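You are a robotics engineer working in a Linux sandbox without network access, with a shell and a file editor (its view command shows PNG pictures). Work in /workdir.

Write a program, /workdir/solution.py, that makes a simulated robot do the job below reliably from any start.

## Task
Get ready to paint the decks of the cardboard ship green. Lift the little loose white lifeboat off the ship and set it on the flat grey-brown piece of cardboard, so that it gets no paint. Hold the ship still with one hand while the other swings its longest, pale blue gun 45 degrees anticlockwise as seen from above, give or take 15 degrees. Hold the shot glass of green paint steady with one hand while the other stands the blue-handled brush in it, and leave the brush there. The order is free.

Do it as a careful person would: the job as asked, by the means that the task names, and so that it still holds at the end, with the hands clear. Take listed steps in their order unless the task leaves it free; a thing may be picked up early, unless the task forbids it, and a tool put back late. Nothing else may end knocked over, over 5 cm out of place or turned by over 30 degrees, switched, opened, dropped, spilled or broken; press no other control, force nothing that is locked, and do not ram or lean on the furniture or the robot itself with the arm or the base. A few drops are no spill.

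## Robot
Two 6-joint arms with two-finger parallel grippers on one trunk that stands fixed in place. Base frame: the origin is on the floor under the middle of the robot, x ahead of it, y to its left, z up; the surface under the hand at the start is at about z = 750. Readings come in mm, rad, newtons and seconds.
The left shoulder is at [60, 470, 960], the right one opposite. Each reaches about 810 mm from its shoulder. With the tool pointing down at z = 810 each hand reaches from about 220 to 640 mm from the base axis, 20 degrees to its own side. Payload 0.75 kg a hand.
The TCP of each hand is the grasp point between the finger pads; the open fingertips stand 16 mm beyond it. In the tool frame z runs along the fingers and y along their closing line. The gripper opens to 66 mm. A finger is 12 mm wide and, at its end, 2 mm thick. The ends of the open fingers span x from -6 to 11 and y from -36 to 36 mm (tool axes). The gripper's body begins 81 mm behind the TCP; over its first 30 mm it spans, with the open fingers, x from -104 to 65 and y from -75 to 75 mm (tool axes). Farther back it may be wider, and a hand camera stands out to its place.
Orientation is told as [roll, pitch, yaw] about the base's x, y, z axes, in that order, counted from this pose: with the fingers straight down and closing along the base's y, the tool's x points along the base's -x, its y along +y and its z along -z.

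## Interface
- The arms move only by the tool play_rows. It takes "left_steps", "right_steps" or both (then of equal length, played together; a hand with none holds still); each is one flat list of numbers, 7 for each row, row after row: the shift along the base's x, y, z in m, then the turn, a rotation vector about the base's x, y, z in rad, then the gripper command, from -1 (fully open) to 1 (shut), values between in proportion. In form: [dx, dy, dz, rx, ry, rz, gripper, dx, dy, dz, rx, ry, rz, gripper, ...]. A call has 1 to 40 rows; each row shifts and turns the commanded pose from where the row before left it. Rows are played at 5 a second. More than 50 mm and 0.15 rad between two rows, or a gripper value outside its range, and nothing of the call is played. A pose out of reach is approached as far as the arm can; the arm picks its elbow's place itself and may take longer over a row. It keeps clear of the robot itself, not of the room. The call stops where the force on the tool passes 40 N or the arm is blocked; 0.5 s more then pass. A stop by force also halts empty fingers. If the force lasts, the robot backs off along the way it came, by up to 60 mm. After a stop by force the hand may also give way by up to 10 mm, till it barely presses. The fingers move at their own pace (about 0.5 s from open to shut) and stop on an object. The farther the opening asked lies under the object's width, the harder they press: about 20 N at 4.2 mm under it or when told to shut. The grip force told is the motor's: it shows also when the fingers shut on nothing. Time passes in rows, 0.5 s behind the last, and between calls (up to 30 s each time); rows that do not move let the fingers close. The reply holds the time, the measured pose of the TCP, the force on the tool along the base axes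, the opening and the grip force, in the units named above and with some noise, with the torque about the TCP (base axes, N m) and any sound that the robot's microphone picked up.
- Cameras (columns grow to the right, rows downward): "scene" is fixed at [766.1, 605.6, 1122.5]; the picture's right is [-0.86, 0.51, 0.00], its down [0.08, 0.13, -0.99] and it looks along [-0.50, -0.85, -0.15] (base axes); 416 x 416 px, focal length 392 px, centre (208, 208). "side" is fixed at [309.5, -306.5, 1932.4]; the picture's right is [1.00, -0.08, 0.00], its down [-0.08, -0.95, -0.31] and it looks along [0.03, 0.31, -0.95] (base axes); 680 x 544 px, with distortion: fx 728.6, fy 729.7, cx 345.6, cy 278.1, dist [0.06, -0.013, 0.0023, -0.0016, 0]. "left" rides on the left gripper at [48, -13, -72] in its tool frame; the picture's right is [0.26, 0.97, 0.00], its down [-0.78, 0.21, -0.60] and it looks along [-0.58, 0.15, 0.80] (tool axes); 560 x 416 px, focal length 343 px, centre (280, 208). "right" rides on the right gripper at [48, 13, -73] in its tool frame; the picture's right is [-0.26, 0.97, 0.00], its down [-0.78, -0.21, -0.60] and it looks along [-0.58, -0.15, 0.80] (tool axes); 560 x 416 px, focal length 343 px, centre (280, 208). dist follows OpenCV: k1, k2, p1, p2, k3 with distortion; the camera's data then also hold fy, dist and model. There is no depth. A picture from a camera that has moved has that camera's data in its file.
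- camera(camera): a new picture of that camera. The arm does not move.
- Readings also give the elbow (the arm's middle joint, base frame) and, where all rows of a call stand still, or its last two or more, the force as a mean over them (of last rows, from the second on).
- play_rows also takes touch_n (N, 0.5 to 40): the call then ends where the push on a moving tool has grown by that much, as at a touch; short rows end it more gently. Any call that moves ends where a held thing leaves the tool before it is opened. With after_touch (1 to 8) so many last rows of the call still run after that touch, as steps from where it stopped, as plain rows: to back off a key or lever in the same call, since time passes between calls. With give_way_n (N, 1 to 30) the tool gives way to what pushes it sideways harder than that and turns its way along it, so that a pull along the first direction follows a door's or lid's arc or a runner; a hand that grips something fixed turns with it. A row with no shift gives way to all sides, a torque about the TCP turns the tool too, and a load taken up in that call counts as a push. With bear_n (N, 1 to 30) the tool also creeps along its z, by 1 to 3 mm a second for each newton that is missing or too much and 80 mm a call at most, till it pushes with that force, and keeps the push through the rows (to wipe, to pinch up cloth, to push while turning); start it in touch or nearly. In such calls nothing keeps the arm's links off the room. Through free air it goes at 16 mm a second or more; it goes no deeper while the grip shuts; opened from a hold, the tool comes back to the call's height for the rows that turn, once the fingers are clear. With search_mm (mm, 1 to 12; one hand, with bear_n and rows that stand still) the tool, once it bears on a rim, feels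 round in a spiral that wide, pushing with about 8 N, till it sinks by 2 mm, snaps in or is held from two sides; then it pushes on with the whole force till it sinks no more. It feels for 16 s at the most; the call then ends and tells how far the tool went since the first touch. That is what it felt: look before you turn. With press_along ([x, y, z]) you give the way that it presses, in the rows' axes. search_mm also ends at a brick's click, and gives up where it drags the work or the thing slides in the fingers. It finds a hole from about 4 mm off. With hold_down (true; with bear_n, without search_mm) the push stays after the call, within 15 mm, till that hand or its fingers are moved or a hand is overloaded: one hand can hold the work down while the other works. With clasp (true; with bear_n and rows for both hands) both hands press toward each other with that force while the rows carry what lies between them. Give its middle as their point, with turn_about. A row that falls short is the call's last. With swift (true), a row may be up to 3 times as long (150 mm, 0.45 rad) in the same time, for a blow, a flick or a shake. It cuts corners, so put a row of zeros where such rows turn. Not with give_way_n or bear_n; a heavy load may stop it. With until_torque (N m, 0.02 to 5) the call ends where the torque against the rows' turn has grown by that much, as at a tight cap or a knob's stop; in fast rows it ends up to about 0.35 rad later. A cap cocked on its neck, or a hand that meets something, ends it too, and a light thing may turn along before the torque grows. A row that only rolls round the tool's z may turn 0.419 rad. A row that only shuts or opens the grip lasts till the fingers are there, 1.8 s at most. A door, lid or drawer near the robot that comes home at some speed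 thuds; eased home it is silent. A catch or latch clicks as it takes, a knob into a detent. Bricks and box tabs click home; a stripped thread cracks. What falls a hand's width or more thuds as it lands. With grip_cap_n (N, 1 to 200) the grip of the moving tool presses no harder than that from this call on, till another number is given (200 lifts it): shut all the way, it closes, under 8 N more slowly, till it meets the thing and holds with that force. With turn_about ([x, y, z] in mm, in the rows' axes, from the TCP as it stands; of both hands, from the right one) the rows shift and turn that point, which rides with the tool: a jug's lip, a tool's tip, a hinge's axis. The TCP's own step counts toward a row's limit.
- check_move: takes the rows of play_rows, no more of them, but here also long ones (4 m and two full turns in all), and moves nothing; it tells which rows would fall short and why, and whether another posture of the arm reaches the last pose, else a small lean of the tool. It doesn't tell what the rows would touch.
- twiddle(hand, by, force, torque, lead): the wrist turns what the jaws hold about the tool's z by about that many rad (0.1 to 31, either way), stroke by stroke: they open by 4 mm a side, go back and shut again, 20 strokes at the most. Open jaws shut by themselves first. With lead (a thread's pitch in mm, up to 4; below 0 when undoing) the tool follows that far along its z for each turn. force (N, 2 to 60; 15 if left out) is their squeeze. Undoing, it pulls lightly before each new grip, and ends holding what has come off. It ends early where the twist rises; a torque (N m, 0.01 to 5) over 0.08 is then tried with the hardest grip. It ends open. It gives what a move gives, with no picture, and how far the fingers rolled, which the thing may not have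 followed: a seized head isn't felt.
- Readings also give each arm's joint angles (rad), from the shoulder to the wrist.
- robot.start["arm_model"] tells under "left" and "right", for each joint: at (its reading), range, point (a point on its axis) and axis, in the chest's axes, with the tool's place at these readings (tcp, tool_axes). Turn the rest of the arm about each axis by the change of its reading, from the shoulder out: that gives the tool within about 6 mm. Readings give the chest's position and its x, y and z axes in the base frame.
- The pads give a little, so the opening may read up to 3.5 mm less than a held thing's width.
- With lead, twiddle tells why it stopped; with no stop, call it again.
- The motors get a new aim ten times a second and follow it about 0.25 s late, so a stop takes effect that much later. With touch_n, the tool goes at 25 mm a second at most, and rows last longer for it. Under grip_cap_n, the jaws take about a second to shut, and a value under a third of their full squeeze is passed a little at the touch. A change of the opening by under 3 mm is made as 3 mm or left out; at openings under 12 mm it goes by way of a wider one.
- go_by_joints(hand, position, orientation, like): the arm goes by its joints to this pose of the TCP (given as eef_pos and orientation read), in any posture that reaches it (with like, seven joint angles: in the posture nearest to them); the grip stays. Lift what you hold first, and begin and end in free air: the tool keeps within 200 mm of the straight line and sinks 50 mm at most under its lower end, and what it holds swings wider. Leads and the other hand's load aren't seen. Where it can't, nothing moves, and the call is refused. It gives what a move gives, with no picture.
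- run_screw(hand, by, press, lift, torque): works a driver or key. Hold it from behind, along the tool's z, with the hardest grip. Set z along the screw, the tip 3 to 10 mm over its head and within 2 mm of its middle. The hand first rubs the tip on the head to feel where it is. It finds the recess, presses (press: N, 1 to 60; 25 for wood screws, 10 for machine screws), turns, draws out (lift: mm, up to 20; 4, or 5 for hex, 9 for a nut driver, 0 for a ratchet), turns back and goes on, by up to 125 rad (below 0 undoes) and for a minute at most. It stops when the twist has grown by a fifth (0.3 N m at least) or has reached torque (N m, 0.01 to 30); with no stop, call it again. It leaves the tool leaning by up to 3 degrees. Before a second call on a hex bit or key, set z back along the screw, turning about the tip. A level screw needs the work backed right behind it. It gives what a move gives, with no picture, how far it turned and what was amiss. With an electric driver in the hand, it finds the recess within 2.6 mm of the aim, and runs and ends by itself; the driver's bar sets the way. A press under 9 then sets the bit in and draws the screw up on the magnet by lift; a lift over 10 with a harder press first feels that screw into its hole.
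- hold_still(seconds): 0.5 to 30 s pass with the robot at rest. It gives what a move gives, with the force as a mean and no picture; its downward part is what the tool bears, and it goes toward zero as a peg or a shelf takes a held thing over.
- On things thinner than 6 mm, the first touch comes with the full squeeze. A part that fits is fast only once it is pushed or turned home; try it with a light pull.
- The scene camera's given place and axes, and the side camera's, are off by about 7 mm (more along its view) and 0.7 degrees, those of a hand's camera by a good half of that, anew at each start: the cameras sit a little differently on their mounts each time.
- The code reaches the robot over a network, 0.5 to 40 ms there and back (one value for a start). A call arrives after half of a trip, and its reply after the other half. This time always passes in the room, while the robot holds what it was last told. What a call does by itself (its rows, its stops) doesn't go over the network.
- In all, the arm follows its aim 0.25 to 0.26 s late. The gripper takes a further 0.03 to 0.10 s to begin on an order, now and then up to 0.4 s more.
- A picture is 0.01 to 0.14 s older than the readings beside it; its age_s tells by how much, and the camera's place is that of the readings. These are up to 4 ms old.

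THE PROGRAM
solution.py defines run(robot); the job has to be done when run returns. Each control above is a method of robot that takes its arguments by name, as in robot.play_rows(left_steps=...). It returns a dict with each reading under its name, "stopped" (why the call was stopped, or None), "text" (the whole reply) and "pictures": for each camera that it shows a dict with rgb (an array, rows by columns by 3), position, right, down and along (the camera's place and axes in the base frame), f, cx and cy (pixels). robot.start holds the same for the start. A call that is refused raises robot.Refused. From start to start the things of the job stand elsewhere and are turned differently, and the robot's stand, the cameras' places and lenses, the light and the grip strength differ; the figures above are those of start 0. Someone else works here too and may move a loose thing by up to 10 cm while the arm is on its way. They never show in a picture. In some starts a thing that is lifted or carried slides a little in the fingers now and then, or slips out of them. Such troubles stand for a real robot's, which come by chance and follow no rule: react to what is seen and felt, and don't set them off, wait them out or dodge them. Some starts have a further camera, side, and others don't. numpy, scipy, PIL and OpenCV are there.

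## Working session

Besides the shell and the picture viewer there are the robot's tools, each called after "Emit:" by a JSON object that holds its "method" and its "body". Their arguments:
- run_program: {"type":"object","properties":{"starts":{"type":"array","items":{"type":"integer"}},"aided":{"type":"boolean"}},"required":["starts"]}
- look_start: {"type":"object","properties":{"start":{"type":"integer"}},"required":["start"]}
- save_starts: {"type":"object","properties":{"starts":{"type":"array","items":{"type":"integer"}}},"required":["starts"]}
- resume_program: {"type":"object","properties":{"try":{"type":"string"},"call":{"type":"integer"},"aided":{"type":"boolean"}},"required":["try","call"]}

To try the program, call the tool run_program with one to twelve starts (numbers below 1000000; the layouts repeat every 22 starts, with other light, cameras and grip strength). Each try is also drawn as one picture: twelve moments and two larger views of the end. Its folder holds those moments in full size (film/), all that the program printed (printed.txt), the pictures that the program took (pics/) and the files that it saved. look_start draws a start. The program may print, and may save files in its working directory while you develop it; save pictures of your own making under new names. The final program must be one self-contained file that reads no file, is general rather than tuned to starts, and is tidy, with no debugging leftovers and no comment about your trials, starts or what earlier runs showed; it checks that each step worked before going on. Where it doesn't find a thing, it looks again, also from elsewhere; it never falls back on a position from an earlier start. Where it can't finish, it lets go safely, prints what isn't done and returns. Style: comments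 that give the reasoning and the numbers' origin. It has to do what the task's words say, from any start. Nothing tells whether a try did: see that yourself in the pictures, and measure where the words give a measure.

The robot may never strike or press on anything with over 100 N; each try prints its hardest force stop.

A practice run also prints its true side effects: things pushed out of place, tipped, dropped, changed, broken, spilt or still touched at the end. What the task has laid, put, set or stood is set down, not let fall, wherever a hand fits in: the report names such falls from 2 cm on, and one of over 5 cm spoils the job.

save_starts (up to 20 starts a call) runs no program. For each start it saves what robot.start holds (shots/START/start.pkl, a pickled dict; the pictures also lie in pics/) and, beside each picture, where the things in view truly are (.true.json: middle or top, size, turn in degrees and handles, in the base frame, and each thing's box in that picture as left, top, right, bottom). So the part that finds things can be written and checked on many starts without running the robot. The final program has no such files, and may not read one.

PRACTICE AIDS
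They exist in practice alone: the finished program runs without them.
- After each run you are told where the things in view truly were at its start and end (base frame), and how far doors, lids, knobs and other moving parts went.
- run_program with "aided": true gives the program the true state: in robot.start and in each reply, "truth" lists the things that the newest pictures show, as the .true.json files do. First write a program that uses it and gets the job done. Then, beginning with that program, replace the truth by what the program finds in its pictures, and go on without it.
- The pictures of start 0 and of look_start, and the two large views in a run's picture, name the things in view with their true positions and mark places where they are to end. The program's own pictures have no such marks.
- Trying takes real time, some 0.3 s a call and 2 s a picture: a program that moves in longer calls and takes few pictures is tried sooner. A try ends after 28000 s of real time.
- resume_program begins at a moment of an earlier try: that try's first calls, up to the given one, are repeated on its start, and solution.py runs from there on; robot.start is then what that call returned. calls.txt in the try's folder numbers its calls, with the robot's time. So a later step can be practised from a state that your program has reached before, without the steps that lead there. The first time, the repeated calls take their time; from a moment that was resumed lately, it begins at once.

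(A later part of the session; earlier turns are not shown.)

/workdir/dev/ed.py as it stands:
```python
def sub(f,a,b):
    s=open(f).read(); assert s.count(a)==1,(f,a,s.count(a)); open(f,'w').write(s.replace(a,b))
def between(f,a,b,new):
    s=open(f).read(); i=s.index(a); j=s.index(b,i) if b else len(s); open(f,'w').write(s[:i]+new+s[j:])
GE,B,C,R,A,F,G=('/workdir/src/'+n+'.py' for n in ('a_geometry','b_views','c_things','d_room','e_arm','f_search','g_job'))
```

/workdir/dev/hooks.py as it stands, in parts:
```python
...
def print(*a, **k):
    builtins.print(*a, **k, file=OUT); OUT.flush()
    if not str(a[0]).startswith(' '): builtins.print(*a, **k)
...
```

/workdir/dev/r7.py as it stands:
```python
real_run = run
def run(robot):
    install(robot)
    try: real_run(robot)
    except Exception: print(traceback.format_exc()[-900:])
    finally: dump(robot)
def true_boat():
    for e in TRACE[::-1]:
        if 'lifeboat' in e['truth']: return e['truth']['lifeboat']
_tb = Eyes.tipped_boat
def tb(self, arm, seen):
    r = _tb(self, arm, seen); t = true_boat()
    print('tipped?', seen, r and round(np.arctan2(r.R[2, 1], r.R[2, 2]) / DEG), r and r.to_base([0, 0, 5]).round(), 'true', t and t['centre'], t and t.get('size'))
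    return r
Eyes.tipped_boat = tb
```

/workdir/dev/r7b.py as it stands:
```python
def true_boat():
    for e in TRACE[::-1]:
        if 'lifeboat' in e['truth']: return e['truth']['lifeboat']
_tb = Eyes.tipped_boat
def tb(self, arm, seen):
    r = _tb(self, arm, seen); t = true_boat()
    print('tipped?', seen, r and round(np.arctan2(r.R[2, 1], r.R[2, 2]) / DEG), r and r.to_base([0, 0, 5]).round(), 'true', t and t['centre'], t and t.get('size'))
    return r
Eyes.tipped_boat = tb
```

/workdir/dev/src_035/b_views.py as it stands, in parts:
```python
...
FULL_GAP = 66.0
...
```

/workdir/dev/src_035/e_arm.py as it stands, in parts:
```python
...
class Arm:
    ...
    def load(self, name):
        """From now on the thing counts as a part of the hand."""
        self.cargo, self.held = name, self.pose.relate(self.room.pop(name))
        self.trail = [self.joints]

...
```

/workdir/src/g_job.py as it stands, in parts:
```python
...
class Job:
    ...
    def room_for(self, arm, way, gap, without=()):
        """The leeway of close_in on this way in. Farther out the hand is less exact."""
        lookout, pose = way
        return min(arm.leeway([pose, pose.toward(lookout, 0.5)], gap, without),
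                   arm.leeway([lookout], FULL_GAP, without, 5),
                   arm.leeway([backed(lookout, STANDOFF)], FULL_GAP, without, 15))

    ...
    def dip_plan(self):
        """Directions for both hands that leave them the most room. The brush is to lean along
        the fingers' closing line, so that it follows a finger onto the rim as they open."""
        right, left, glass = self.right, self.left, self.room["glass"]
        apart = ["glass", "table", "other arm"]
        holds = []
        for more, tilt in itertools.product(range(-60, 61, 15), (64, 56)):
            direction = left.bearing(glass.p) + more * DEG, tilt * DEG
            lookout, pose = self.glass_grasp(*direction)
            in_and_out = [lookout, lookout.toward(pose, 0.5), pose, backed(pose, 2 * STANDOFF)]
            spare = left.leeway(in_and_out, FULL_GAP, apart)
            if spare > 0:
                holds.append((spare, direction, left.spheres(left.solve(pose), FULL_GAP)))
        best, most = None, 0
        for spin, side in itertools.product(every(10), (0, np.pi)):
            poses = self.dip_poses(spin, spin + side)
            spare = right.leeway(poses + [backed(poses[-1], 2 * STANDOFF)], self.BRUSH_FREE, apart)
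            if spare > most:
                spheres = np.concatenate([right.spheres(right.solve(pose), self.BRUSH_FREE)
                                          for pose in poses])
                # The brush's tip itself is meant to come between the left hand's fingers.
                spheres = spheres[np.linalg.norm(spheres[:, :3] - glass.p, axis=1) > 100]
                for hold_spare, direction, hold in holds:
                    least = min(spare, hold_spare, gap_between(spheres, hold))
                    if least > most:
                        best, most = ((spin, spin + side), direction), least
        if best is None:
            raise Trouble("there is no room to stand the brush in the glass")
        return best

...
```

```bash
cd /workdir/dev; cat > e201.py <<'EOF'
from ed import *
sub(G,'''            if spare > 0:
                holds.append''','''            if spare > 0 and self.room_for(left, (lookout, pose), FULL_GAP, ["glass", "table"]) > 0:
                holds.append''')
EOF
PYTHONPATH=. python e201.py; python -W ignore f9.py 0 176 2>&1 | cut -c1-150 | tail -60; cat h11.py
```

```text
9 glass 0 [348. 250.] ['there is no room to stand the brush in the glass', 'there is no room to stand the brush in the glass', 'there is no room to st
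10 glass 0 [462. 243.] ['there is no room to stand the brush in the glass', 'there is no room to stand the brush in the glass', 'there is no room to s
17 glass 0 [445. 189.] ['there is no room to stand the brush in the glass', 'there is no room to stand the brush in the glass', 'there is no room to s
46 glass 1 [474. 151.] ["the right hand can't reach [476. 135. 971.]", 'ok']
56 glass 1 [453. 187.] ["the right hand can't reach [439. 182. 971.]", 'there is no room to stand the brush in the glass', 'there is no room to stand 
58 glass 1 [439.  28.] ['there is no room to grasp the glass', 'ok']
59 glass 1 [408. -15.] ['ok'] to grasp the glass#1:-2
60 glass 1 [436. 128.] ['ok'] to grasp the glass#1:-3
141 glass 1 [451. 159.] ["the right hand can't reach [453. 144. 971.]", 'ok']
142 glass 1 [461. 170.] ["the right hand can't reach [461. 154. 971.]", 'ok']
143 glass 1 [428.   5.] ['there is no room to grasp the glass', 'ok']
144 glass 1 [490. 147.] ["the right hand can't reach [475. 142. 971.]", 'there is no room to stand the brush in the glass', 'there is no room to stand
147 glass 1 [395. -49.] ['there is no room to grasp the glass', 'ok']
[(('brush', 0, True, 1), 44), (('brush', 1, True, 1), 44), (('glass', 0, False, 3), 3), (('glass', 0, True, 1), 41), (('glass', 1, False, 3), 2), (('g
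import pickle,sys,numpy as np
D=pickle.load(open(f'/workdir/runs/{sys.argv[1]}/log.pkl','rb'))
from lib import *
np.set_printoptions(precision=0,suppress=True,linewidth=200)
ch={h:Chain(D['start'],h) for h in ('right','left')}
last={}
for e in D['trace']:
    P=ch[e['hand']].pose(e['reading']); out=[]
    for n,t in e['truth'].items():
        c=np.array(t['centre'])
        if n in last and np.abs(c-last[n]).max()>1.5 and n in sys.argv[2].split(','): out.append(f'{n} {last[n]}->{c}')
        if n not in last or np.abs(c-last[n]).max()>1.5: last[n]=c
    if out: print(e['n'],'%.1f'%e['t'],e['hand'],'tip',P.to_base(TIP),'gap %.0f'%e['gap'],e['load'],*out)
```

```bash
cd /workdir/dev; cat > h12.py <<'EOF'
import pickle,glob,numpy as np,os,sys
seen={}
for f in sorted(glob.glob('/workdir/runs/*/log.pkl')):
    try: D=pickle.load(open(f,'rb'))
    except Exception as e: continue
    if 'trace' not in D: continue
    s=int(f.split('start')[1].split('/')[0]); last={}; out=[]
    for e in D['trace']:
        if not isinstance(e,dict) or not e.get('truth'): continue
        for n,t in e['truth'].items():
            c=np.array(t['centre'])
            if n in last and np.linalg.norm((c-last[n])[:2])>12 and abs(c[2]-last[n][2])<2 and not e.get('load'): out.append(f"{n[:14]} t{e['t']:.0f} {(c-last[n])[:2].round()}")
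            last[n]=c
    seen.setdefault(s,out)
print(len(seen))
for s,o in seen.items():
    if o: print(s,o[:3])
EOF
timeout 550 python h12.py | cut -c1-170 | tail -70
```

```text
144
10 ['lifeboat t102 [15. 27.]']
13 ['lifeboat t102 [-4. 30.]']
15 ['flat paint bru t225 [-10.  87.]']
16 ['flat paint bru t217 [-58.  67.]']
17 ['lifeboat t102 [11. 29.]']
5 ['flat paint bru t232 [17. 46.]', 'flat paint bru t234 [10. 32.]']
18 ['lifeboat t98 [-3. 30.]']
19 ['lifeboat t102 [-8. 29.]']
20 ['lifeboat t102 [ 0. 30.]']
23 ['lifeboat t102 [-7. 29.]']
24 ['flat paint bru t224 [ 27. -72.]']
27 ['lifeboat t99 [12. 28.]']
29 ['lifeboat t102 [14. 27.]']
30 ['flat paint bru t225 [33. 46.]']
31 ['lifeboat t100 [13. 28.]']
35 ['lifeboat t101 [-1. 27.]']
40 ['flat paint bru t219 [-11.  98.]']
49 ['flat paint bru t220 [ 9. 94.]']
50 ['lifeboat t102 [-10.  28.]']
52 ['flat paint bru t272 [-34. -54.]']
53 ['flat paint bru t279 [53. -7.]']
54 ['lifeboat t107 [11. 29.]']
59 ['flat paint bru t223 [-15.  73.]']
64 ['flat paint bru t223 [22. 79.]']
68 ['lifeboat t101 [ 1. 23.]']
71 ['lifeboat t101 [ 6. 24.]']
75 ['lifeboat t103 [12. 28.]']
82 ['lifeboat t98 [ 6. 15.]', 'lifeboat t100 [ 4. 13.]']
83 ['lifeboat t101 [ 0. 27.]']
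89 ['lifeboat t104 [-7. 30.]']
90 ['flat paint bru t226 [-16. -66.]']
91 ['lifeboat t98 [ 5. 27.]']
93 ['flat paint bru t267 [27. 43.]']
96 ['flat paint bru t274 [ 5. 37.]', 'flat paint bru t276 [ 9. 59.]']
1012 ['flat paint bru t239 [-35.  -5.]', 'flat paint bru t241 [-34.  -5.]']
100 ['lifeboat t101 [ 9. 29.]']
102 ['lifeboat t101 [-3. 30.]']
105 ['lifeboat t209 [-20. -23.]']
106 ['lifeboat t220 [ -1. -15.]']
111 ['lifeboat t105 [-3. 30.]']
115 ['lifeboat t215 [ -9. -29.]']
118 ['lifeboat t104 [-7. 29.]']
134 ['lifeboat t101 [-9. 30.]']
136 ['lifeboat t98 [ 5. 29.]']
138 ['lifeboat t99 [ 0. 16.]']
140 ['lifeboat t98 [-4. 30.]']
144 ['lifeboat t102 [15. 27.]']
148 ['lifeboat t100 [-9. 29.]']
149 ['lifeboat t104 [-2. 30.]']
155 ['lifeboat t103 [-3. 30.]']
157 ['lifeboat t166 [-24. -92.]']
```

```bash
cd /workdir/dev; python -W ignore f8.py 0 66 y | cut -c1-200; grep -n "close_in\|_grasp" hooks.py r1.py r7.py r7b.py r8.py r3.py | cut -c1-150; awk 'length>100{print FILENAME": "FNR}' ../src/*.py; ./build.sh r7; cp -r ../src src_037
```

```text
Counter({('panel', True): 44, ('table', True): 22}) 85 height pct [30. 30. 37. 38.] rows [35. 38. 48. 54.]
1964 solution.py
```

Emit:
{"method": "run_program", "body": {"starts": [156,134,160,161], "aided": true}}

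```text
start 156: the program ran to its end; ended at 335 s after 212 calls; force stops 0; side effects: none; picture: runs/037_start156/film.png
truly, at the start (base frame, mm): lifeboat middle [570.0, -118.0, 806.0], turned -90.0 degrees; cardboard test panel middle [256.0, 12.0, 751.0], turned 101.0 degrees; cardboard ship middle [585.0, 34.0, 843.0], turned -96.0 degrees; gun turret middle [593.0, 121.0, 849.0], turned to 0.0 degrees (shut 0.0, open 70.0); shot glass of paint middle [391.0, 107.0, 775.0], turned 154.0 degrees; flat paint brush middle [327.0, -146.0, 754.0], turned 3.0 degrees; dryer switch middle [565.0, -716.0, 800.0], slid to -0.0 (shut 0.0, open 22.0); red paint pot cap middle [560.0, -515.0, 798.0], turned -90.0 degrees; round paint brush middle [465.0, -496.0, 753.0], turned 88.0 degrees; hair dryer middle [586.0, -673.0, 778.0], turned -90.0 degrees; red paint pot middle [560.0, -515.0, 775.0], turned -90.0 degrees; empty shot glass middle [540.0, -425.0, 775.0], turned -90.0 degrees
truly, at the end (base frame, mm): lifeboat middle [251.0, 14.0, 757.0], turned -54.0 degrees; cardboard test panel middle [256.0, 12.0, 751.0], turned 101.0 degrees; cardboard ship middle [585.0, 33.0, 843.0], turned -96.0 degrees; gun turret middle [583.0, 117.0, 849.0], turned to 44.5 degrees (shut 0.0, open 70.0); shot glass of paint middle [396.0, 107.0, 775.0], turned 154.0 degrees; flat paint brush middle [343.0, 100.0, 868.0], turned 8.0 degrees; round paint brush middle [465.0, -496.0, 753.0], turned 88.0 degrees; red paint pot cap middle [560.0, -515.0, 798.0], turned -90.0 degrees; empty shot glass middle [540.0, -425.0, 775.0], turned -90.0 degrees; red paint pot middle [560.0, -515.0, 775.0], turned -90.0 degrees; sponge middle [505.0, -325.0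, 766.0]
truly, parts that move: gun turret turns from 0 (shut) to 70 (open) degrees: 0 at the start, 0 to 44.8 on the way, 44.5 at the end; dryer switch slides from 0 (shut) to 22 (open) mm: -0 at the start, -0 to -0 on the way, -0 at the end; lamp arm turns from 0 (shut) to 35 (open) degrees: 0 at the start, 0 to 0 on the way, 0 at the end
All steps are done and checked.

start 134: the program ran to its end; ended at 329 s after 210 calls; force stops 0; side effects: none; picture: runs/037_start134/film.png
truly, at the start (base frame, mm): lifeboat middle [570.0, -118.0, 806.0], turned -90.0 degrees; cardboard test panel middle [256.0, 12.0, 751.0], turned 101.0 degrees; cardboard ship middle [585.0, 34.0, 843.0], turned -96.0 degrees; gun turret middle [593.0, 121.0, 849.0], turned to 0.0 degrees (shut 0.0, open 70.0); shot glass of paint middle [391.0, 107.0, 775.0], turned 154.0 degrees; flat paint brush middle [327.0, -146.0, 754.0], turned 3.0 degrees; red flag middle [584.0, 12.0, 938.0], turned -96.0 degrees
truly, at the end (base frame, mm): lifeboat middle [250.0, 14.0, 757.0], turned -56.0 degrees; cardboard test panel middle [256.0, 12.0, 751.0], turned 101.0 degrees; cardboard ship middle [585.0, 34.0, 843.0], turned -96.0 degrees; gun turret middle [583.0, 117.0, 849.0], turned to 45.9 degrees (shut 0.0, open 70.0); shot glass of paint middle [393.0, 107.0, 775.0], turned 154.0 degrees; flat paint brush middle [340.0, 102.0, 867.0], turned 5.0 degrees; round paint brush middle [465.0, -496.0, 753.0], turned 88.0 degrees; red paint pot cap middle [560.0, -515.0, 798.0], turned -90.0 degrees; empty shot glass middle [540.0, -425.0, 775.0], turned -90.0 degrees; red paint pot middle [560.0, -515.0, 775.0], turned -90.0 degrees; sponge middle [505.0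, -325.0, 766.0]
truly, parts that move: gun turret turns from 0 (shut) to 70 (open) degrees: 0 at the start, -0.3 to 45.9 on the way, 45.9 at the end; dryer switch slides from 0 (shut) to 22 (open) mm: -0 at the start, -0 to -0 on the way, -0 at the end; lamp arm turns from 0 (shut) to 35 (open) degrees: 0 at the start, 0 to 0 on the way, 0 at the end
All steps are done and checked.

start 160: the program ran to its end; ended at 337 s after 213 calls; force stops 0; side effects: none; picture: runs/037_start160/film.png
truly, at the start (base frame, mm): lifeboat middle [520.0, -168.0, 806.0], turned -90.0 degrees; cardboard test panel middle [233.0, -1.0, 751.0], turned -168.0 degrees; cardboard ship middle [535.0, -16.0, 843.0], turned -96.0 degrees; gun turret middle [543.0, 71.0, 849.0], turned to 0.0 degrees (shut 0.0, open 70.0); shot glass of paint middle [357.0, 138.0, 775.0], turned -162.0 degrees; flat paint brush middle [410.0, -163.0, 754.0], turned 83.0 degrees; red flag middle [534.0, -38.0, 938.0], turned -96.0 degrees; dryer switch middle [515.0, -766.0, 800.0], slid to -0.0 (shut 0.0, open 22.0); red paint pot cap middle [510.0, -565.0, 798.0], turned -90.0 degrees; round paint brush middle [415.0, -546.0, 753.0], turned 88.0 degrees; red paint pot middle [510.0, -565.0, 775.0], turned -90.0 degrees; hair dryer middle [536.0, -723.0, 778.0], turned -90.0 degrees; empty shot glass middle [490.0, -475.0, 775.0], turned -90.0 degrees; grey paint pot cap middle [620.0, -550.0, 798.0], turned -90.0 degrees; grey paint pot middle [620.0, -550.0, 775.0], turned -90.0 degrees
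truly, at the end (base frame, mm): lifeboat middle [233.0, 3.0, 757.0], turned -54.0 degrees; cardboard test panel middle [233.0, -1.0, 751.0], turned -168.0 degrees; cardboard ship middle [536.0, -15.0, 843.0], turned -96.0 degrees; gun turret middle [535.0, 69.0, 849.0], turned to 44.2 degrees (shut 0.0, open 70.0); shot glass of paint middle [361.0, 137.0, 775.0], turned -162.0 degrees; flat paint brush middle [307.0, 128.0, 868.0], turned 9.0 degrees; round paint brush middle [415.0, -546.0, 753.0], turned 88.0 degrees; red paint pot cap middle [510.0, -565.0, 798.0], turned -90.0 degrees; empty shot glass middle [490.0, -475.0, 775.0], turned -90.0 degrees; sponge middle [455.0, -375.0, 766.0]; red paint pot middle [510.0, -565.0, 775.0], turned -90.0 degrees; rinse jar middle [590.0, -410.0, 792.0], turned -90.0 degrees; grey paint pot cap middle [620.0, -550.0, 798.0], turned -90.0 degrees; lamp arm middle [634.0, 369.0, 1353.0], turned to 0.0 degrees (shut 0.0, open 35.0)
truly, parts that move: gun turret turns from 0 (shut) to 70 (open) degrees: 0 at the start, -0.1 to 44.4 on the way, 44.2 at the end; dryer switch slides from 0 (shut) to 22 (open) mm: -0 at the start, -0 to -0 on the way, -0 at the end; lamp arm turns from 0 (shut) to 35 (open) degrees: 0 at the start, 0 to 0 on the way, 0 at the end
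All steps are done and checked.

start 161: the program ran to its end; ended at 334 s after 212 calls; force stops 0; side effects: none; picture: runs/037_start161/film.png
truly, at the start (base frame, mm): lifeboat middle [520.0, -168.0, 806.0], turned -90.0 degrees; cardboard test panel middle [229.0, -161.0, 751.0], turned 0.0 degrees; cardboard ship middle [535.0, -16.0, 843.0], turned -96.0 degrees; gun turret middle [543.0, 71.0, 849.0], turned to 0.0 degrees (shut 0.0, open 70.0); shot glass of paint middle [330.0, -27.0, 775.0], turned 86.0 degrees; flat paint brush middle [342.0, -274.0, 754.0], turned -3.0 degrees; red flag middle [534.0, -38.0, 938.0], turned -96.0 degrees; sponge middle [455.0, -375.0, 766.0]; empty shot glass middle [490.0, -475.0, 775.0], turned -90.0 degrees; rinse jar middle [590.0, -410.0, 792.0], turned -90.0 degrees
truly, at the end (base frame, mm): lifeboat middle [234.0, -152.0, 757.0], turned -46.0 degrees; cardboard test panel middle [229.0, -161.0, 751.0], turned 0.0 degrees; cardboard ship middle [534.0, -16.0, 843.0], turned -96.0 degrees; gun turret middle [532.0, 68.0, 849.0], turned to 45.3 degrees (shut 0.0, open 70.0); shot glass of paint middle [332.0, -27.0, 775.0], turned 87.0 degrees; flat paint brush middle [279.0, -25.0, 868.0], turned 0.0 degrees; round paint brush middle [415.0, -546.0, 753.0], turned 88.0 degrees; red paint pot cap middle [510.0, -565.0, 798.0], turned -90.0 degrees; empty shot glass middle [490.0, -475.0, 775.0], turned -90.0 degrees; sponge middle [455.0, -375.0, 766.0]; red paint pot middle [510.0, -565.0, 775.0], turned -90.0 degrees; rinse jar middle [590.0, -410.0, 792.0], turned -90.0 degrees; grey paint pot cap middle [620.0, -550.0, 798.0], turned -90.0 degrees; lamp arm middle [634.0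, 369.0, 1353.0], turned to 0.0 degrees (shut 0.0, open 35.0)
truly, parts that move: gun turret turns from 0 (shut) to 70 (open) degrees: 0 at the start, 0 to 45.5 on the way, 45.3 at the end; lamp arm turns from 0 (shut) to 35 (open) degrees: 0 at the start, 0 to 0 on the way, 0 at the end
All steps are done and checked.
```

```bash
cd /workdir; cat src/b_views.py
```

```text
# --------------------------------------------------------------------------------------
# Pictures of the hand cameras, and self-calibration.
#
# The fingertips and cameras lie degrees away from where the motors say, far too much for a
# boat 10 mm high. Nearly all of it is a constant offset of each joint and of each camera on
# its mount. The fingers in the picture give the mount. The table's grain and scratches give
# the joints' offsets: a spot must lie at the same place from whichever posture it is seen.
# --------------------------------------------------------------------------------------

TABLE = 750.0  # told height of the table; the calibration refines it
FULL_GAP = 66.0
TIP = np.array([3.8, 0.0, 16.0])  # middle of the fingers' ends, tool frame
# A finger's outline as its camera sees it (tool frame, y counted from the inner face): the
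# edge on the far side, the end, the ridge on the near side. Measured in calibrated pictures.
FINGER_OUTLINE = np.array([[-11.3, 2.5, -14], [-1.4, 0, 16], [9.0, 0, 16], [15.1, 13.2, -14]])
# Ranges of View.tints. Whatever the light, bare cardboard measures (-0.08, -0.33) and white
# cardboard (-0.22, -0.46), both within 0.06; green paint (under -0.65, -0.2 to 0); and the
# brush's handle under -1 in green/blue.
SHADES = {
    "wood": [(-0.16, 0.2), (-0.17, 0.3), (-1.7, 9)],
    "pale": [(-0.42, 0.08), (-0.68, -0.2), (-1.0, 9)],
    "white": [(-0.42, -0.14), (-0.68, -0.37), (-0.7, 9)],
    "green": [(-9, -0.45), (-0.4, 0.5), (-9, 9)],
    "blue": [(-9, 9), (-9, -0.9), (-9, 9)],
}


def finger_outlines(gap):
    return [(FINGER_OUTLINE + [0, gap / 2, 0]) * [1, side, 1] for side in (-1, 1)]


def blur(image, sigma):
    return cv2.GaussianBlur(image, (0, 0), sigma)


def sample(image, pixels):
    """The image, interpolated at an array of (column, row) pairs."""
    if image.ndim == 3:
        return np.stack([sample(image[..., k], pixels) for k in range(image.shape[2])], -1)
    return map_coordinates(image, [pixels[..., 1], pixels[..., 0]], order=1, mode="nearest")


class Patch:
    """A level grid of square cells; columns run along x and rows along y."""

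    def __init__(self, low, high, cell=1.0):
        self.low, self.cell = np.array(low[:2], float), cell
        self.size = tuple(int(n) for n in np.ceil((np.array(high[:2]) - self.low) / cell))

    def places(self, cells, z):
        cells = np.asarray(cells, float)
        return np.insert(self.low + cells * self.cell, 2, z, axis=-1)


class View:
    """A picture of a hand's camera with the joint readings that go with it."""

    def __init__(self, hand, picture, joints, gap):
        self.hand, self.joints, self.gap = hand, joints, gap
        self.rgb = picture["rgb"]
        # Pixel centres have whole numbers here, hence the half pixel.
        self.focal, self.centre = picture["f"], np.array([picture["cx"], picture["cy"]]) - 0.5
        self.told = Pose(np.array(picture["position"]), Rotation.from_matrix(
            np.c_[picture["right"], picture["down"], picture["along"]]).as_matrix())
        self.slack = np.zeros(6)  # what the arm's model leaves unexplained: a shift and a turn
        self.camera = self.told
        self.free = np.ones(self.rgb.shape[:2], np.uint8)  # 0 where the fingers hide the room
        # In logarithms, light and shade only add the same to all three colours, and a
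        # camera's colour cast only adds a constant to each.
        self.log = np.log(self.rgb.astype(np.float32) + 6)
        self.wood = np.zeros(3, np.float32)  # the table's colour in this camera

    def pixels(self, points, camera=None):
        own = (camera or self.camera).to_own(points)
        return own[..., :2] / np.maximum(own[..., 2:], 1e-3) * self.focal + self.centre

    def sees(self, points):
        """Which points lie in the picture and are not behind a finger."""
        u = np.round(self.pixels(points))
        inside = ((u >= 2) & (u < np.array(self.free.shape[::-1]) - 2)).all(-1)
        u = np.where(inside[..., None], u, 0).astype(int)
        return inside & (self.free[u[..., 1], u[..., 0]] > 0)

    def mask_fingers(self, mount):
        for outline in finger_outlines(self.gap):
            u = self.pixels(outline, mount)
            corners = [u[1] + 900 * unit(u[0] - u[1]), u[1], u[2], u[2] + 900 * unit(u[3] - u[2])]
            cv2.fillPoly(self.free, [np.round(corners).astype(np.int32)], 0)
        self.free = cv2.erode(self.free, np.ones((9, 9), np.uint8))

    def from_above(self, image, patch, z):
        """The image redrawn on a patch at height z; 0 where the picture does not reach."""
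        to_rays = np.c_[patch.cell * np.eye(3, 2), [*patch.low, z] - self.camera.p]
        lens = np.c_[self.focal * np.eye(3, 2), [*self.centre, 1]]
        to_pixels = lens @ self.camera.R.T @ to_rays
        redrawn = cv2.warpPerspective(image, to_pixels, patch.size,
                                      flags=cv2.INTER_LINEAR | cv2.WARP_INVERSE_MAP)
        rows, columns = np.ogrid[:patch.size[1], :patch.size[0]]
        redrawn[to_pixels[2, 0] * columns + to_pixels[2, 1] * rows + to_pixels[2, 2] <= 0] = 0
        return redrawn

    def seen_from_above(self, patch, z, coarsest=2.6):
        """The patch's cells that the picture shows with pixels of at most that many mm."""
        rows, columns = np.ogrid[:patch.size[1], :patch.size[0]]
        x, y = patch.low[0] + columns * patch.cell, patch.low[1] + rows * patch.cell
        eye = self.camera.p
        far2 = (x - eye[0]) ** 2 + (y - eye[1]) ** 2 + (z - eye[2]) ** 2
        sharp = far2 < coarsest * self.focal * (eye[2] - z)
        return (self.from_above(self.free.astype(np.float32), patch, z) > 0.99) & sharp

    def tints(self, sigma):
        """Log red/green, green/blue and brightness, each counted from the table's. The first
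        two depend neither on the light's strength nor on the camera's colour cast."""
        red, green, blue = cv2.split(blur(self.log, sigma) - self.wood)
        return red - green, green - blue, green

    def shade(self, name):
        """From 0 to 1, how well each pixel fits one of the SHADES."""
        fit = 1.0
        for tint, (low, high) in zip(self.tints(0.8), SHADES[name]):
            fit = np.minimum(fit, np.minimum(tint - low, high - tint) / 0.08 + 0.5)
        return np.maximum(fit, 0)

    def edge_field(self, sigma):
        """Cosine and sine of twice the edges' angle, times a strength that is full for any edge
        well over the grain (0.02 a pixel), and smoothed over sigma pixels."""
        smooth = blur(self.log, 0.8)
        dx, dy = (cv2.Sobel(smooth, -1, k, 1 - k, scale=1 / 8) for k in (1, 0))
        xx, yy, xy = (dx * dx).mean(2), (dy * dy).mean(2), (dx * dy).mean(2)
        field = np.dstack([yy - xx, -2 * xy]) * (self.free / (xx + yy + 0.02 ** 2))[..., None]
        return blur(field.astype(np.float32), sigma)

    def slope_field(self, sigma):
        """The way in which the picture's blue gets brighter, likewise full length at any edge."""
        smooth = blur(self.log[..., 2], 0.8)
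        slope = np.dstack([cv2.Sobel(smooth, -1, k, 1 - k, scale=1 / 8) for k in (1, 0)])
        scale = self.free / np.sqrt((slope ** 2).sum(2) + 0.02 ** 2)
        return blur(slope * scale[..., None], sigma)


WORK_AREA = Patch((160, -520), (800, 330))  # the table from the robot's stand to past its reach


class Grain:
    """The table's fine texture in one view, seen from above and evened out in contrast."""
    HALF = 20  # half the side of a matched square: it holds a few scratches or specks

    def __init__(self, view, z):
        self.view, self.z, self.camera = view, z, view.camera
        # Bare table: scratches in it count, but not the rims of things that stand higher.
        bare = (view.shade("wood") > 0.5).astype(np.float32)
        bare = cv2.erode(cv2.morphologyEx(bare, cv2.MORPH_CLOSE, np.ones((7, 7))), np.ones((9, 9)))
        mask = view.seen_from_above(WORK_AREA, z) & (view.from_above(bare, WORK_AREA, z) > 0.99)
        mask = mask.astype(np.float32)
        grey = view.from_above(blur(view.log.mean(2), 0.5), WORK_AREA, z)

        def mean(image, sigma):
            return blur(image * mask, sigma) / (blur(mask, sigma) + 1e-4)

        fine = (mean(grey, 0.9) - mean(grey, 3.5)) * mask
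        fine -= 0.8 * cv2.blur(fine, (1, 31)) * mask  # long streaks match anywhere along y
        self.image = np.clip(fine / (np.sqrt(mean(fine ** 2, 12)) + 1e-3), -4, 4)
        self.cover = cv2.blur(mask, (2 * self.HALF, 2 * self.HALF))

    def overlap(self, other):
        return np.count_nonzero((self.cover[::10, ::10] > 0.8) & (other.cover[::10, ::10] > 0.8))

    def rays(self, cells):
        return self.camera.to_own(WORK_AREA.places(cells, self.z))

    def match(self, other, reach):
        """Rays of both cameras to the same spots, sought within reach; None if too few agree."""
        h, edge, pairs = self.HALF, self.HALF + reach, []
        for y in range(edge, self.image.shape[0] - edge, 22):
            for x in range(edge, self.image.shape[1] - edge, 22):
                if self.cover[y, x] < 0.8 or other.cover[y, x] < 0.6:
                    continue
                square = self.image[y - h:y + h + 1, x - h:x + h + 1]
                field = other.image[y - edge:y + edge + 1, x - edge:x + edge + 1] + 1e-3
                fit = cv2.matchTemplate(field, square, cv2.TM_CCORR_NORMED)
                _, best, _, (i, j) = cv2.minMaxLoc(fit)
                if 0.25 < best < 1 and 0 < i < 2 * reach and 0 < j < 2 * reach:
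                    pairs.append([x, y, x + i - reach + peak_shift(fit[j, i - 1:i + 2]),
                                  y + j - reach + peak_shift(fit[j - 1:j + 2, i])])
        if len(pairs) < 9:
            return None
        # The table is flat, so the right matches share one homography; chance ones don't.
        pairs = np.array(pairs)
        _, agree = cv2.findHomography(pairs[:, :2], pairs[:, 2:], cv2.RANSAC, 0.5 + reach / 30)
        if agree is None or agree.sum() < max(9, 0.25 * len(pairs)):
            return None
        pairs = pairs[agree.ravel() > 0]
        return self.rays(pairs[:, :2]), other.rays(pairs[:, 2:])


def peak_shift(three):
    """Where the parabola through three values peaks, counted from the middle one."""
    return (three[0] - three[2]) / (2 * (three[0] + three[2] - 2 * three[1]) - 1e-9)


def nudged(pose, twist, about=None):
    """The pose shifted by twist[:3] and turned by twist[3:] about a point (its origin if none)."""
    about = pose.p if about is None else about
    spin = turn(twist[3:])
    return Pose(about + spin @ (pose.p - about) + twist[:3], spin @ pose.R)


def mount_from_fingers(views, chain):
    """The camera's pose in the tool frame, from the open fingers' outline against the table."""
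    view = views[0]
    told = chain.pose(view.joints).relate(view.told)
    # The fingers stay put while the room moves behind them, so they alone stay dark.
    red = np.percentile([v.log[..., 0] for v in views], 75, axis=0)
    red = np.exp(blur(red.astype(np.float32), 0.6))
    edges = [(outline[k], outline[k + 1], outline.mean(0))
             for outline in finger_outlines(FULL_GAP) for k in range(3)]
    spread = np.array([5.0] * 3 + [0.4 * DEG] * 3)  # as told for the hand cameras
    twist = np.zeros(6)
    for reach in (45, 25, 10, 4):  # pixels; 5 mm at the fingers are 20 of them
        mount, found = nudged(told, twist), []
        steps = np.arange(-reach, reach + 0.1, 0.25)
        for a, b, middle in edges:
            u = view.pixels(np.linspace(a, b, 14)[2:-2], mount)
            normal = unit(u[-1] - u[0])[::-1] * [-1, 1]
            normal *= np.sign(normal @ (u[0] - view.pixels(middle, mount)))
            profile = sample(red, u[:, None] + steps[:, None] * normal)
            rise = profile[:, 6:] - profile[:, :-6]
            found.append(u + steps[3:-3][rise.argmax(1)][:, None] * normal)

        def misfit(x):
            gaps = []
            for (a, b, _), points in zip(edges, found):
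                u = view.pixels([a, b], nudged(told, x))
                gaps.append((points - u[0]) @ (unit(u[1] - u[0])[::-1] * [-1, 1]))
            return np.r_[np.concatenate(gaps) / (reach / 4), x / spread]

        fit = least_squares(misfit, twist, loss="cauchy", x_scale=spread)
        twist = fit.x
    if np.median(np.abs(fit.fun[:-6])) > 1:
        raise Trouble(f"the {view.hand} camera does not show its fingers clearly")
    return nudged(told, twist)


class Calibration:
    """Joint offsets, camera mounts and the table's height, fitted to all views so far."""
    # Expected sizes: the joints' offsets (mostly in the wrist), then a shift of the mount and
    # its turn about the fingertips (the fingers have fixed all but that turn).
    ARM_SPREAD = np.r_[np.array([1.5, 1, 1, 4, 3, 3]) * DEG, [0.3] * 3, [0.3 * DEG] * 3]
    # The joints are read to 0.001 rad, which leaves each view this much play of its own.
    VIEW_SPREAD = np.r_[[0.4] * 3, [0.06 * DEG] * 3]
    TABLE_SPREAD = 2.0
    MATCH_SPREAD = 0.4  # about half a pixel on the table

    def __init__(self, chains):
        self.chains = chains
        self.errors = {hand: np.zeros(12) for hand in chains}
        self.mounts, self.wood = {}, {}
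        self.table = TABLE
        self.views, self.grains, self.links = [], {}, {}
        self.doubt = None  # covariance of the errors

    def offsets(self, hand):
        return self.errors[hand][:6]

    def mount(self, hand):
        return nudged(self.mounts[hand], self.errors[hand][6:], TIP)

    def place(self, view):
        """Sets the view's camera; returns how it moves (shift, turn) with the arm's 12 errors."""
        tool, points, axes = self.chains[view.hand].links(view.joints + self.offsets(view.hand))
        view.camera = nudged(tool.carry(self.mount(view.hand)), view.slack)
        pivots = np.r_[points, [tool.to_base(TIP)] * 3]
        axes = np.r_[axes, tool.R.T]
        turns = np.c_[np.cross(axes, view.camera.p - pivots), axes]
        return np.r_[turns[:6], np.c_[tool.R.T, np.zeros((3, 3))], turns[6:]].T

    def tool_in(self, view):
        """Where the tool truly was when the view was taken."""
        mount = self.mount(view.hand)
        return pose_with(mount.p, view.camera.p, view.camera.R @ mount.R.T)

    def start(self, views):
        """Calibrates from scratch; the search narrows as the offsets become known."""
        self.views = list(views)
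        for hand, chain in self.chains.items():
            own = [view for view in views if view.hand == hand]
            self.mounts[hand] = mount_from_fingers(own, chain)
            for view in own:
                view.mask_fingers(self.mount(hand))
                self.place(view)
            # The things cover little of the work area, so its median colour is the table's.
            colours = [view.from_above(view.log, WORK_AREA, TABLE)[
                view.seen_from_above(WORK_AREA, TABLE, 1.5)] for view in own]
            self.wood[hand] = np.median(np.concatenate(colours), 0)
            for view in own:
                view.wood = self.wood[hand]
        for reach in (45, 25, 8, 3):  # 6 degrees of error move a spot 400 mm away by 42 mm
            self.grains = {view: Grain(view, self.table) for view in views}
            self.links = {}
            for a, b in itertools.combinations(views, 2):
                self.link(a, b, reach)
            self.adjust(reach / 8)

    def add(self, view):
        """Places a later view by the arm's model and refines both by the table in it."""
        view.wood = self.wood[view.hand]
        view.mask_fingers(self.mount(view.hand))
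        self.place(view)
        grain = Grain(view, self.table)
        best = sorted(self.grains, key=lambda other: -grain.overlap(self.grains[other]))[:6]
        self.grains[view] = grain
        if sum(self.link(view, other, 7) for other in best):
            self.views.append(view)
            self.adjust(self.MATCH_SPREAD)
        else:
            del self.grains[view]

    def link(self, a, b, reach):
        rays = self.grains[a].match(self.grains[b], reach)
        if rays is not None:
            self.links[a, b] = rays
        return rays is not None

    def landing(self, view, rays):
        """Where rays meet the table, and how that moves with the camera and the table's height."""
        arms = rays @ view.camera.R.T
        arms *= (self.table - view.camera.p[2]) / arms[:, 2:]
        slope = arms[:, :2] / arms[:, 2:]
        by_shift = np.concatenate([np.tile(np.eye(2), (len(rays), 1, 1)), -slope[..., None]], 2)
        by_turn = np.cross(arms[:, None], by_shift)
        return view.camera.p[:2] + arms[:, :2], np.concatenate([by_shift, by_turn], 2), slope

    def adjust(self, tolerance):
        """Gauss-Newton on all links; matches that miss by more than the tolerance count less."""
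        hands, count = list(self.chains), len(self.views)
        first = {view: 6 * k for k, view in enumerate(self.views)}
        spread = np.r_[np.tile(self.VIEW_SPREAD, count), self.TABLE_SPREAD,
                       np.tile(self.ARM_SPREAD, len(hands))]
        size = 6 * count + 1
        for round_ in range(8 if tolerance > self.MATCH_SPREAD else 3):
            chain_rule = np.eye(size, len(spread))
            for view, k in first.items():
                column = size + 12 * hands.index(view.hand)
                chain_rule[k:k + 6, column:column + 12] = self.place(view)
            normal, gradient = np.zeros((size, size)), np.zeros(size)
            soft = max(self.MATCH_SPREAD, tolerance * 4 * 0.5 ** round_)
            for (a, b), (rays_a, rays_b) in self.links.items():
                spot_a, move_a, slope_a = self.landing(a, rays_a)
                spot_b, move_b, slope_b = self.landing(b, rays_b)
                miss = spot_a - spot_b
                weight = (soft ** 2 + (miss ** 2).sum(1))[:, None] ** -0.5
                move = np.concatenate([move_a, -move_b, (slope_a - slope_b)[..., None]], 2)
                move = (move * weight[..., None]).reshape(-1, 13)
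                index = np.r_[first[a]:first[a] + 6, first[b]:first[b] + 6, size - 1]
                normal[np.ix_(index, index)] += move.T @ move
                gradient[index] += move.T @ (miss * weight).ravel()
            x = np.concatenate([v.slack for v in self.views] + [[self.table - TABLE]]
                               + [self.errors[hand] for hand in hands])
            normal = chain_rule.T @ normal @ chain_rule + np.diag(spread ** -2)
            x -= np.linalg.solve(normal, chain_rule.T @ gradient + x / spread ** 2)
            self.table = TABLE + x[size - 1]
            for k, hand in enumerate(hands):
                self.errors[hand] = x[size + 12 * k:size + 12 * k + 12]
            for view, k in first.items():
                view.slack = x[k:k + 6]
        for view in self.views:
            self.place(view)
        self.doubt = np.linalg.inv(normal)[size:, size:]

    def uncertainty(self, hand, joints):
        """Standard deviation (mm) of the fingertips' place in that posture."""
        tool, points, axes = self.chains[hand].links(joints)
        move = np.cross(axes, tool.to_base(TIP) - points).T
        k = 12 * list(self.chains).index(hand)
        return np.sqrt(np.trace(move @ self.doubt[k:k + 6, k:k + 6] @ move.T))
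```

```bash
cd /workdir; cat src/c_things.py
```

```text
# --------------------------------------------------------------------------------------
# Finding things: roughly by their colours, then finely by their edges.
#
# A thing's own frame stands on what the thing stands on, with x toward its bow or bristles
# and z up. All sizes were measured in calibrated close-ups.
# --------------------------------------------------------------------------------------

def rectangle(x0, x1, y0, y1):
    return np.mgrid[x0:x1:0.5, y0:y1:0.5].reshape(2, -1).T + 0.25


def ring(inner, outer):
    points = rectangle(-outer, outer, -outer, outer)
    radius = np.linalg.norm(points, axis=1)
    return points[(inner <= radius) & (radius <= outer)]


def border(half_x, half_y, width):
    points = rectangle(-half_x - width, half_x + width, -half_y - width, half_y + width)
    return points[(np.abs(points) > [half_x, half_y]).any(1)]


def standing(x, y, z, yaw):
    return Pose(np.array([x, y, z], float), about_z(yaw))


def heading(pose):
    return azimuth_of(pose.R[:, 0])


def upright(pose):
    return pose.R[2, 2] > 0.9


def under(corners):
    """The place on the ground under the middle of a thing that lies with these corners."""
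    return np.array([*(corners.min(0) + corners.max(0))[:2] / 2, corners[:, 2].min()])


def end_for_end(pose):
    return [pose.carry(standing(0, 0, 0, yaw)) for yaw in (0, np.pi)]


class Colours:
    """Level areas of a thing: (shade, height, points, weight). A negative weight marks where
    the shade must not be. Seen from above at the right height, all views agree on them.
    A cell counts for a pose or against it; one that no view shows counts neither way."""

    def __init__(self, *areas):
        self.areas = areas
        self.radius = max(np.linalg.norm(points, axis=1).max() for _, _, points, _ in areas)
        self.weight = sum(abs(weight) for *_, weight in areas)

    def spot(self, views, centre, reach, yaws, cell):
        """The best pose within reach (x, y) of the centre, and its fit, which is 1 at best."""
        half = int(self.radius / cell) + 1
        extent = np.array(reach) + half * cell
        patch = Patch(centre[:2] - extent, centre[:2] + extent + cell, cell)
        maps = {}
        for shade, z in {area[:2] for area in self.areas}:
            total, count = np.zeros((2, *patch.size[::-1]), np.float32)
            for view in views:
                seen = view.seen_from_above(patch, centre[2] + z, 3.5)
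                if seen.any():
                    image = 2 * blur(view.shade(shade), cell / 2) - 1
                    total += seen * view.from_above(image, patch, centre[2] + z)
                    count += seen
            maps[shade, z] = total / np.maximum(count, 1)
        bins = (np.arange(-half, half + 2) - 0.5) * cell
        best = None, -np.inf
        for yaw in yaws:
            kernels = dict.fromkeys(maps, 0)
            for shade, z, points, weight in self.areas:
                x, y = about_z(yaw)[:2, :2] @ points[::1 + int(cell ** 2)].T
                share = np.histogram2d(y, x, (bins, bins))[0] / len(x)
                kernels[shade, z] += weight / self.weight * share
            fits = sum(cv2.matchTemplate(maps[key], kernels[key].astype(np.float32), cv2.TM_CCORR)
                       for key in maps)
            _, fit, _, place = cv2.minMaxLoc(fits)
            if fit > best[1]:
                best = standing(*patch.places(np.add(place, half), centre[2]), yaw), fit
        return best


class Lines:
    """Points along a thing's lines, to be laid over pictures. A subclass says what shows there."""

    def __init__(self, lines, spacing):
        points, ways, owners = [], [], []
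        for owner, line in enumerate(lines):
            for a, b in zip(np.array(line[:-1], float), line[1:]):
                count = max(1, round(np.linalg.norm(b - a) / spacing))
                points += [a + (b - a) * (k + 0.5) / count for k in range(count)]
                ways += [unit(b - a)] * count
                owners += [owner] * count
        self.points, self.ways, self.owners = np.array(points), np.array(ways), np.array(owners)
        self.radius = np.sqrt((self.points[:, :2] ** 2).sum(1).mean())

    def laid(self, view, origins, axes, radii=0.0):
        """For each of the origins: the points' pixels, the lines' angles there, and pixels per mm.
        Of a rod with some radius, the camera sees the near side."""
        points, ways = origins + self.points @ axes.T, self.ways @ axes.T
        near = np.cross(np.cross(ways, view.camera.p - points.mean(0)), ways)
        points = points + near * (radii / np.linalg.norm(near, axis=1))[:, None]
        u = view.pixels(points)
        way = view.pixels(points + ways) - u
        depth = np.maximum(view.camera.to_own(points)[..., 2], 1)
        return u, np.arctan2(way[..., 1], way[..., 0]), view.focal / depth

    def fits(self, views, pose, shifts, turns, step):
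        """For each turn and shift from the pose, how much of the lines the views show (0 to 1)."""
        total, count = np.zeros((len(turns), len(shifts))), 0
        origins, size = pose.p + shifts[:, None], len(self.points)
        points = origins + self.points @ pose.R.T
        for view in views:
            seen = max((at[inside] for at, inside in zip(points, view.sees(points))), key=len)
            if len(seen) < 0.1 * size:
                continue
            count += max(len(seen), 0.5 * size)  # a glimpse of a part can't fit in full
            scale = view.focal / np.linalg.norm(seen - view.camera.p, axis=1).mean()
            field = self.field(view, step, scale)
            for k, angle in enumerate(turns):
                total[k] += self.shown(view, field, origins, pose.R @ about_z(angle))
        return total / max(count, 1)

    def fit(self, views, pose, reach=(0, 0, 0), swing=0.0, step=0.3, toll=0.0):
        """The best pose within reach (along its own axes) and swing (about its own z) of the
        given one, on ever finer grids; and its fit, less the toll for each mm that it lies off."""
        start, limits = pose, np.array([*reach, swing * self.radius])
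        while True:
            *ranges, arcs = (step * np.arange(-n, n + 1) for n in np.ceil(limits / step))
            shifts = np.array(list(itertools.product(*ranges))) @ pose.R.T
            turns = arcs / self.radius
            fits = self.fits(views, pose, shifts, turns, step)
            fits -= toll * np.hypot(np.linalg.norm(pose.p + shifts - start.p, axis=1),
                                    self.radius * heading(start.relate(pose)) + arcs[:, None])
            k, j = np.unravel_index(fits.argmax(), fits.shape)
            if fits.max() > 0:
                pose = Pose(pose.p + shifts[j], pose.R @ about_z(turns[k]))
            if step < 0.4:
                return pose, fits.max()
            limits, step = step * (limits > 0), step / 2

    def best_fit(self, views, guesses, *limits):
        return max((self.fit(views, pose, *limits) for pose in guesses), key=lambda found: found[1])


def lookup(field, pixels):
    return cv2.remap(field, pixels.astype(np.float32), None, cv2.INTER_LINEAR)


class Edges(Lines):
    """Polylines along a thing's edges, whichever side of them is the brighter."""

    def field(self, view, step, scale):
        return view.edge_field(max(0.5, 0.4 * step * scale))

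    def shown(self, view, field, origins, axes):
        u, angle, _ = self.laid(view, origins, axes)
        found = lookup(field, u)
        return (found[..., 0] * np.cos(2 * angle) + found[..., 1] * np.sin(2 * angle)).sum(1)


class Hull(Lines):
    """A solid between two level outlines. Its white top is brighter than what lies round it,
    and its overhanging sides are darker: that tells it from the white deck's own edges."""

    def __init__(self, top, bottom):
        sides = np.cross(bottom - top, np.roll(top, -1, 0) - top)
        edges, faces = [], []  # for each edge, the normals of the faces on its left and right
        for k in range(len(top)):
            edges += [(top[k - 1], top[k]), (bottom[k - 1], bottom[k]), (top[k], bottom[k])]
            faces += [(UP, sides[k - 1]), (sides[k - 1], -UP), (sides[k], sides[k - 1])]
        super().__init__(edges, 3)
        self.faces = np.array(faces)[self.owners]

    def field(self, view, step, scale):
        return view.slope_field(max(0.5, 0.4 * step * scale))

    def facing(self, view, origins, axes):
        return np.einsum("ok,pfk->opf", (view.camera.p - origins[:, 0]) @ axes, self.faces) > 0

    def shown(self, view, field, origins, axes):
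        u, angle, _ = self.laid(view, origins, axes)
        found = lookup(field, u)
        leftward = found[..., 0] * np.sin(angle) - found[..., 1] * np.cos(angle)
        contrast = (self.facing(view, origins, axes) * np.sign(self.faces[..., 2])) @ [1, -1]
        return len(self.points) * (leftward * contrast).sum(1) / np.abs(contrast).sum(1)


class Solid(Hull):
    """Such a solid rolled about its length, in a frame that stands under it. Any of its faces may
    then be the bright one, so all edges on the camera's side count alike."""
    field = Edges.field

    def __init__(self, top, bottom, roll):
        super().__init__(top, bottom)
        axes = turn([roll, 0, 0])
        self.pose = Pose(-under(np.r_[top, bottom] @ axes.T), axes)  # its own frame in that one
        self.points = self.pose.to_base(self.points)
        self.ways, self.faces = self.ways @ axes.T, self.faces @ axes.T

    def shown(self, view, field, origins, axes):
        u, angle, _ = self.laid(view, origins, axes)
        found, seen = lookup(field, u), self.facing(view, origins, axes).any(2)
        along = found[..., 0] * np.cos(2 * angle) + found[..., 1] * np.sin(2 * angle)
        return len(self.points) * (along * seen).sum(1) / seen.sum(1)


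class Rods(Lines):
    """Rods that are lower in a tint than what lies on either side, whatever that is: (from, to,
    width, which tint, typical contrast, weight). A negative weight marks where a rod has ended."""

    def __init__(self, *rods):
        super().__init__([rod[:2] for rod in rods], 2)
        looks = np.array([rod[2:] for rod in rods])[self.owners]
        self.width, self.tint, self.contrast, self.weight = looks.T

    def field(self, view, step, scale):
        sigma = max(0.6, scale * max(0.4 * step, 0.15 * self.width.min()))
        return np.dstack(view.tints(sigma)[:2])

    def shown(self, view, field, origins, axes):
        # The blue handle is round; the barrel and the bristles are 3 to 4 mm thick.
        u, angle, scale = self.laid(view, origins, axes, np.where(self.tint, self.width / 2, 1.5))
        aside = (self.width * scale)[..., None] * np.dstack([-np.sin(angle), np.cos(angle)])
        found = np.array([lookup(field, u + share * aside) for share in (-0.8, -0.15, 0.15, 0.8)])
        found = np.where(self.tint, found[..., 1], found[..., 0])
        depth = np.minimum(found[0], found[3]) - (found[1] + found[2]) / 2
        return np.tanh(np.maximum(depth, 0) / self.contrast) @ self.weight


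DECK = 50.0  # height of the aft deck, where the lifeboat lies
# The aft deck, the foredeck and the green bridge, with bare table round the stern.
SHIP_COLOURS = Colours(("pale", DECK, rectangle(-200, -110, -26, 26), 0.35),
                       ("pale", DECK, rectangle(105, 160, -15, 15), 0.25),
                       ("green", 100, rectangle(-15, 42, 0, 24), 0.4),
                       ("pale", DECK, rectangle(-240, -215, -30, 30), -0.15),
                       ("pale", DECK, rectangle(-200, -130, 42, 60), -0.15),
                       ("pale", DECK, rectangle(-200, -130, -60, -42), -0.15))
SHIP_EDGES = Edges([
    [(-104, 30.4, 50), (-203, 28.2, 52)], [(-104, -29.3, 51), (-203, -32.2, 49)],  # aft rails
    [(-199.1, -30, 53), (-210.1, 29.5, 56)],
    [(-100.4, -29, 52), (-101.1, 29, 52)],  # foot of the deckhouse
    [(-24.2, 15.7, 75), (-18.3, 9.8, 145)], [(-24.7, -12.8, 75), (-21.2, -7.6, 145)],  # tower
    [(3.2, 12.8, 103), (0.1, 10.8, 145)], [(-24, 14.3, 146), (3, 13, 144)],
    [(-17, 26.2, 105), (31, 29.8, 101.5), (34.4, 31.5, 72)],  # bridge
    [(33.2, -27.2, 101), (5, -26.4, 103)], [(42.6, 15, 101), (42.1, -20, 100.4)],
    [(-10, 28.8, 86.4), (35, 32.1, 86)],
    [(90, -26.4, 45.4), (132, -25.6, 47.6)], [(90, 34.6, 44.7), (132, 33.9, 48.3)],  # foredeck
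    [(-123.4, 40, 2.5), (-124, 66, 2.5)], [(-120, 70, 2.5), (-92, 70.3, 2.5)],  # feet
    [(56, 70.5, 3), (84, 71.5, 2.5)],
], 4)
TOWER_EDGES = Edges([[(-22.5, 14.5, 95), (-18.5, 11.7, 140)],
                     [(-23.7, -11.4, 95), (-21.3, -8.4, 140)]], 2)
AFT_DECK = standing(-152, 0, DECK, 0)  # its middle, between the stern and the deckhouse
GUN_PIVOT = np.array([70.5, 3.4, 0.0])  # the gun's frame stands under it


def barrel(radius):
    """A point of the barrel's axis, which rises by 12 degrees, in the gun's frame."""
    return np.array([radius, 0, 95.3 + 0.208 * radius])


RED_GREEN, GREEN_BLUE = 0, 1
BARREL = Rods((barrel(14), barrel(73), 4.4, RED_GREEN, 0.12, 1))

BOAT_TOP = np.array([(23, 0, 10), (13, 8, 10), (-20.5, 8, 10),
                     (-22.5, 0, 10), (-20.5, -8, 10), (13, -8, 10)])
BOAT_BOTTOM = np.array([(18.5, 0, 0), (10, 4.8, 0), (-17.5, 4.8, 0),
                        (-19, 0, 0), (-17.5, -4.8, 0), (10, -4.8, 0)])
BOAT_CORNERS = np.r_[BOAT_TOP, BOAT_BOTTOM]
BOAT_HULL = Hull(BOAT_TOP, BOAT_BOTTOM)
# Upright, on either of its sloping sides, and upside down.
BOAT_LIES = [Solid(BOAT_TOP, BOAT_BOTTOM, roll * DEG) for roll in (0, 72, -72, 180)]
BOAT_EDGES = Edges([[*BOAT_TOP, BOAT_TOP[0]]], 2)
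BOAT_WHITE = np.array(list(itertools.product(range(-17, 13, 3), (-4.5, 0, 4.5), [10])))
BOAT_COLOURS = Colours(("white", 8, rectangle(-20, 18, -6, 6), 1),
                       ("white", 8, border(28, 14, 8), -1))

PANEL = 2.0  # its thickness
PANEL_HALF = np.array([75, 45])
PANEL_COLOURS = Colours(("pale", PANEL, rectangle(-75, 75, -45, 45), 1),
                        ("pale", PANEL, border(77, 47, 15), -0.7))

# Along the brush: blue handle from -127 to 76, steel ferrule, green bristles from 92 to 126.
# Its frame lies on its axis, so that it also serves for the brush in the air.
BRUSH_AXIS = 3.6  # height over the table
BRUSH_TIP, FERRULE = np.array([126.0, 0, 0]), np.array([84.0, 0, 0])
BRUSH_COLOURS = Colours(("blue", 4, rectangle(-125, 76, -2.5, 2.5), 0.7),
                        ("green", 4, rectangle(92, 126, -4, 4), 0.3),
                        ("blue", 4, rectangle(78, 100, -4, 4), -0.2),
                        ("green", 4, rectangle(128, 140, -4, 4), -0.1),
                        ("blue", 4, rectangle(-125, 76, 7, 12), -0.4),
                        ("blue", 4, rectangle(-125, 76, -12, -7), -0.4))
HANDLE, HAIR = (7.2, GREEN_BLUE, 0.9), (9, RED_GREEN, 0.7)
BRISTLES = Rods(((94, 0, 0), (124, 0, 0), *HAIR, 1))
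BRUSH_RODS = Rods(((-40, 0, 0), (76, 0, 0), *HANDLE, 1), ((76, 0, 0), (88, 0, 0), *HANDLE, -1),
                  ((94, 0, 0), (124, 0, 0), *HAIR, 1), ((126, 0, 0), (136, 0, 0), *HAIR, -1))
# The bare steel between the blue and the green, in a frame of its own at the FERRULE.
FERRULE_RODS = Rods(((-24, 0, 0), (-8, 0, 0), *HANDLE, 1), ((-8, 0, 0), (0, 0, 0), *HANDLE, -1),
                    ((0, 0, 0), (8, 0, 0), *HAIR, -1), ((8, 0, 0), (24, 0, 0), *HAIR, 1))
# Left in the glass, the brush rests on the rim, 31 degrees from upright. In the glass's frame:
LEANING = Pose(np.array([52.0, 0, 117]), about_y(121 * DEG))
LEANING_HANDLE = Rods((*LEANING.to_base([(70, 0, 0), (10, 0, 0)]), *HANDLE, 1))

GLASS_COLOURS = Colours(("green", 20, ring(0, 16), 1), ("green", 20, ring(25, 36), -1.3))
GLASS_EDGES = Edges([[20.3 * level(angle) + 50 * UP for angle in np.linspace(0, 2 * np.pi, 37)]], 4)
```

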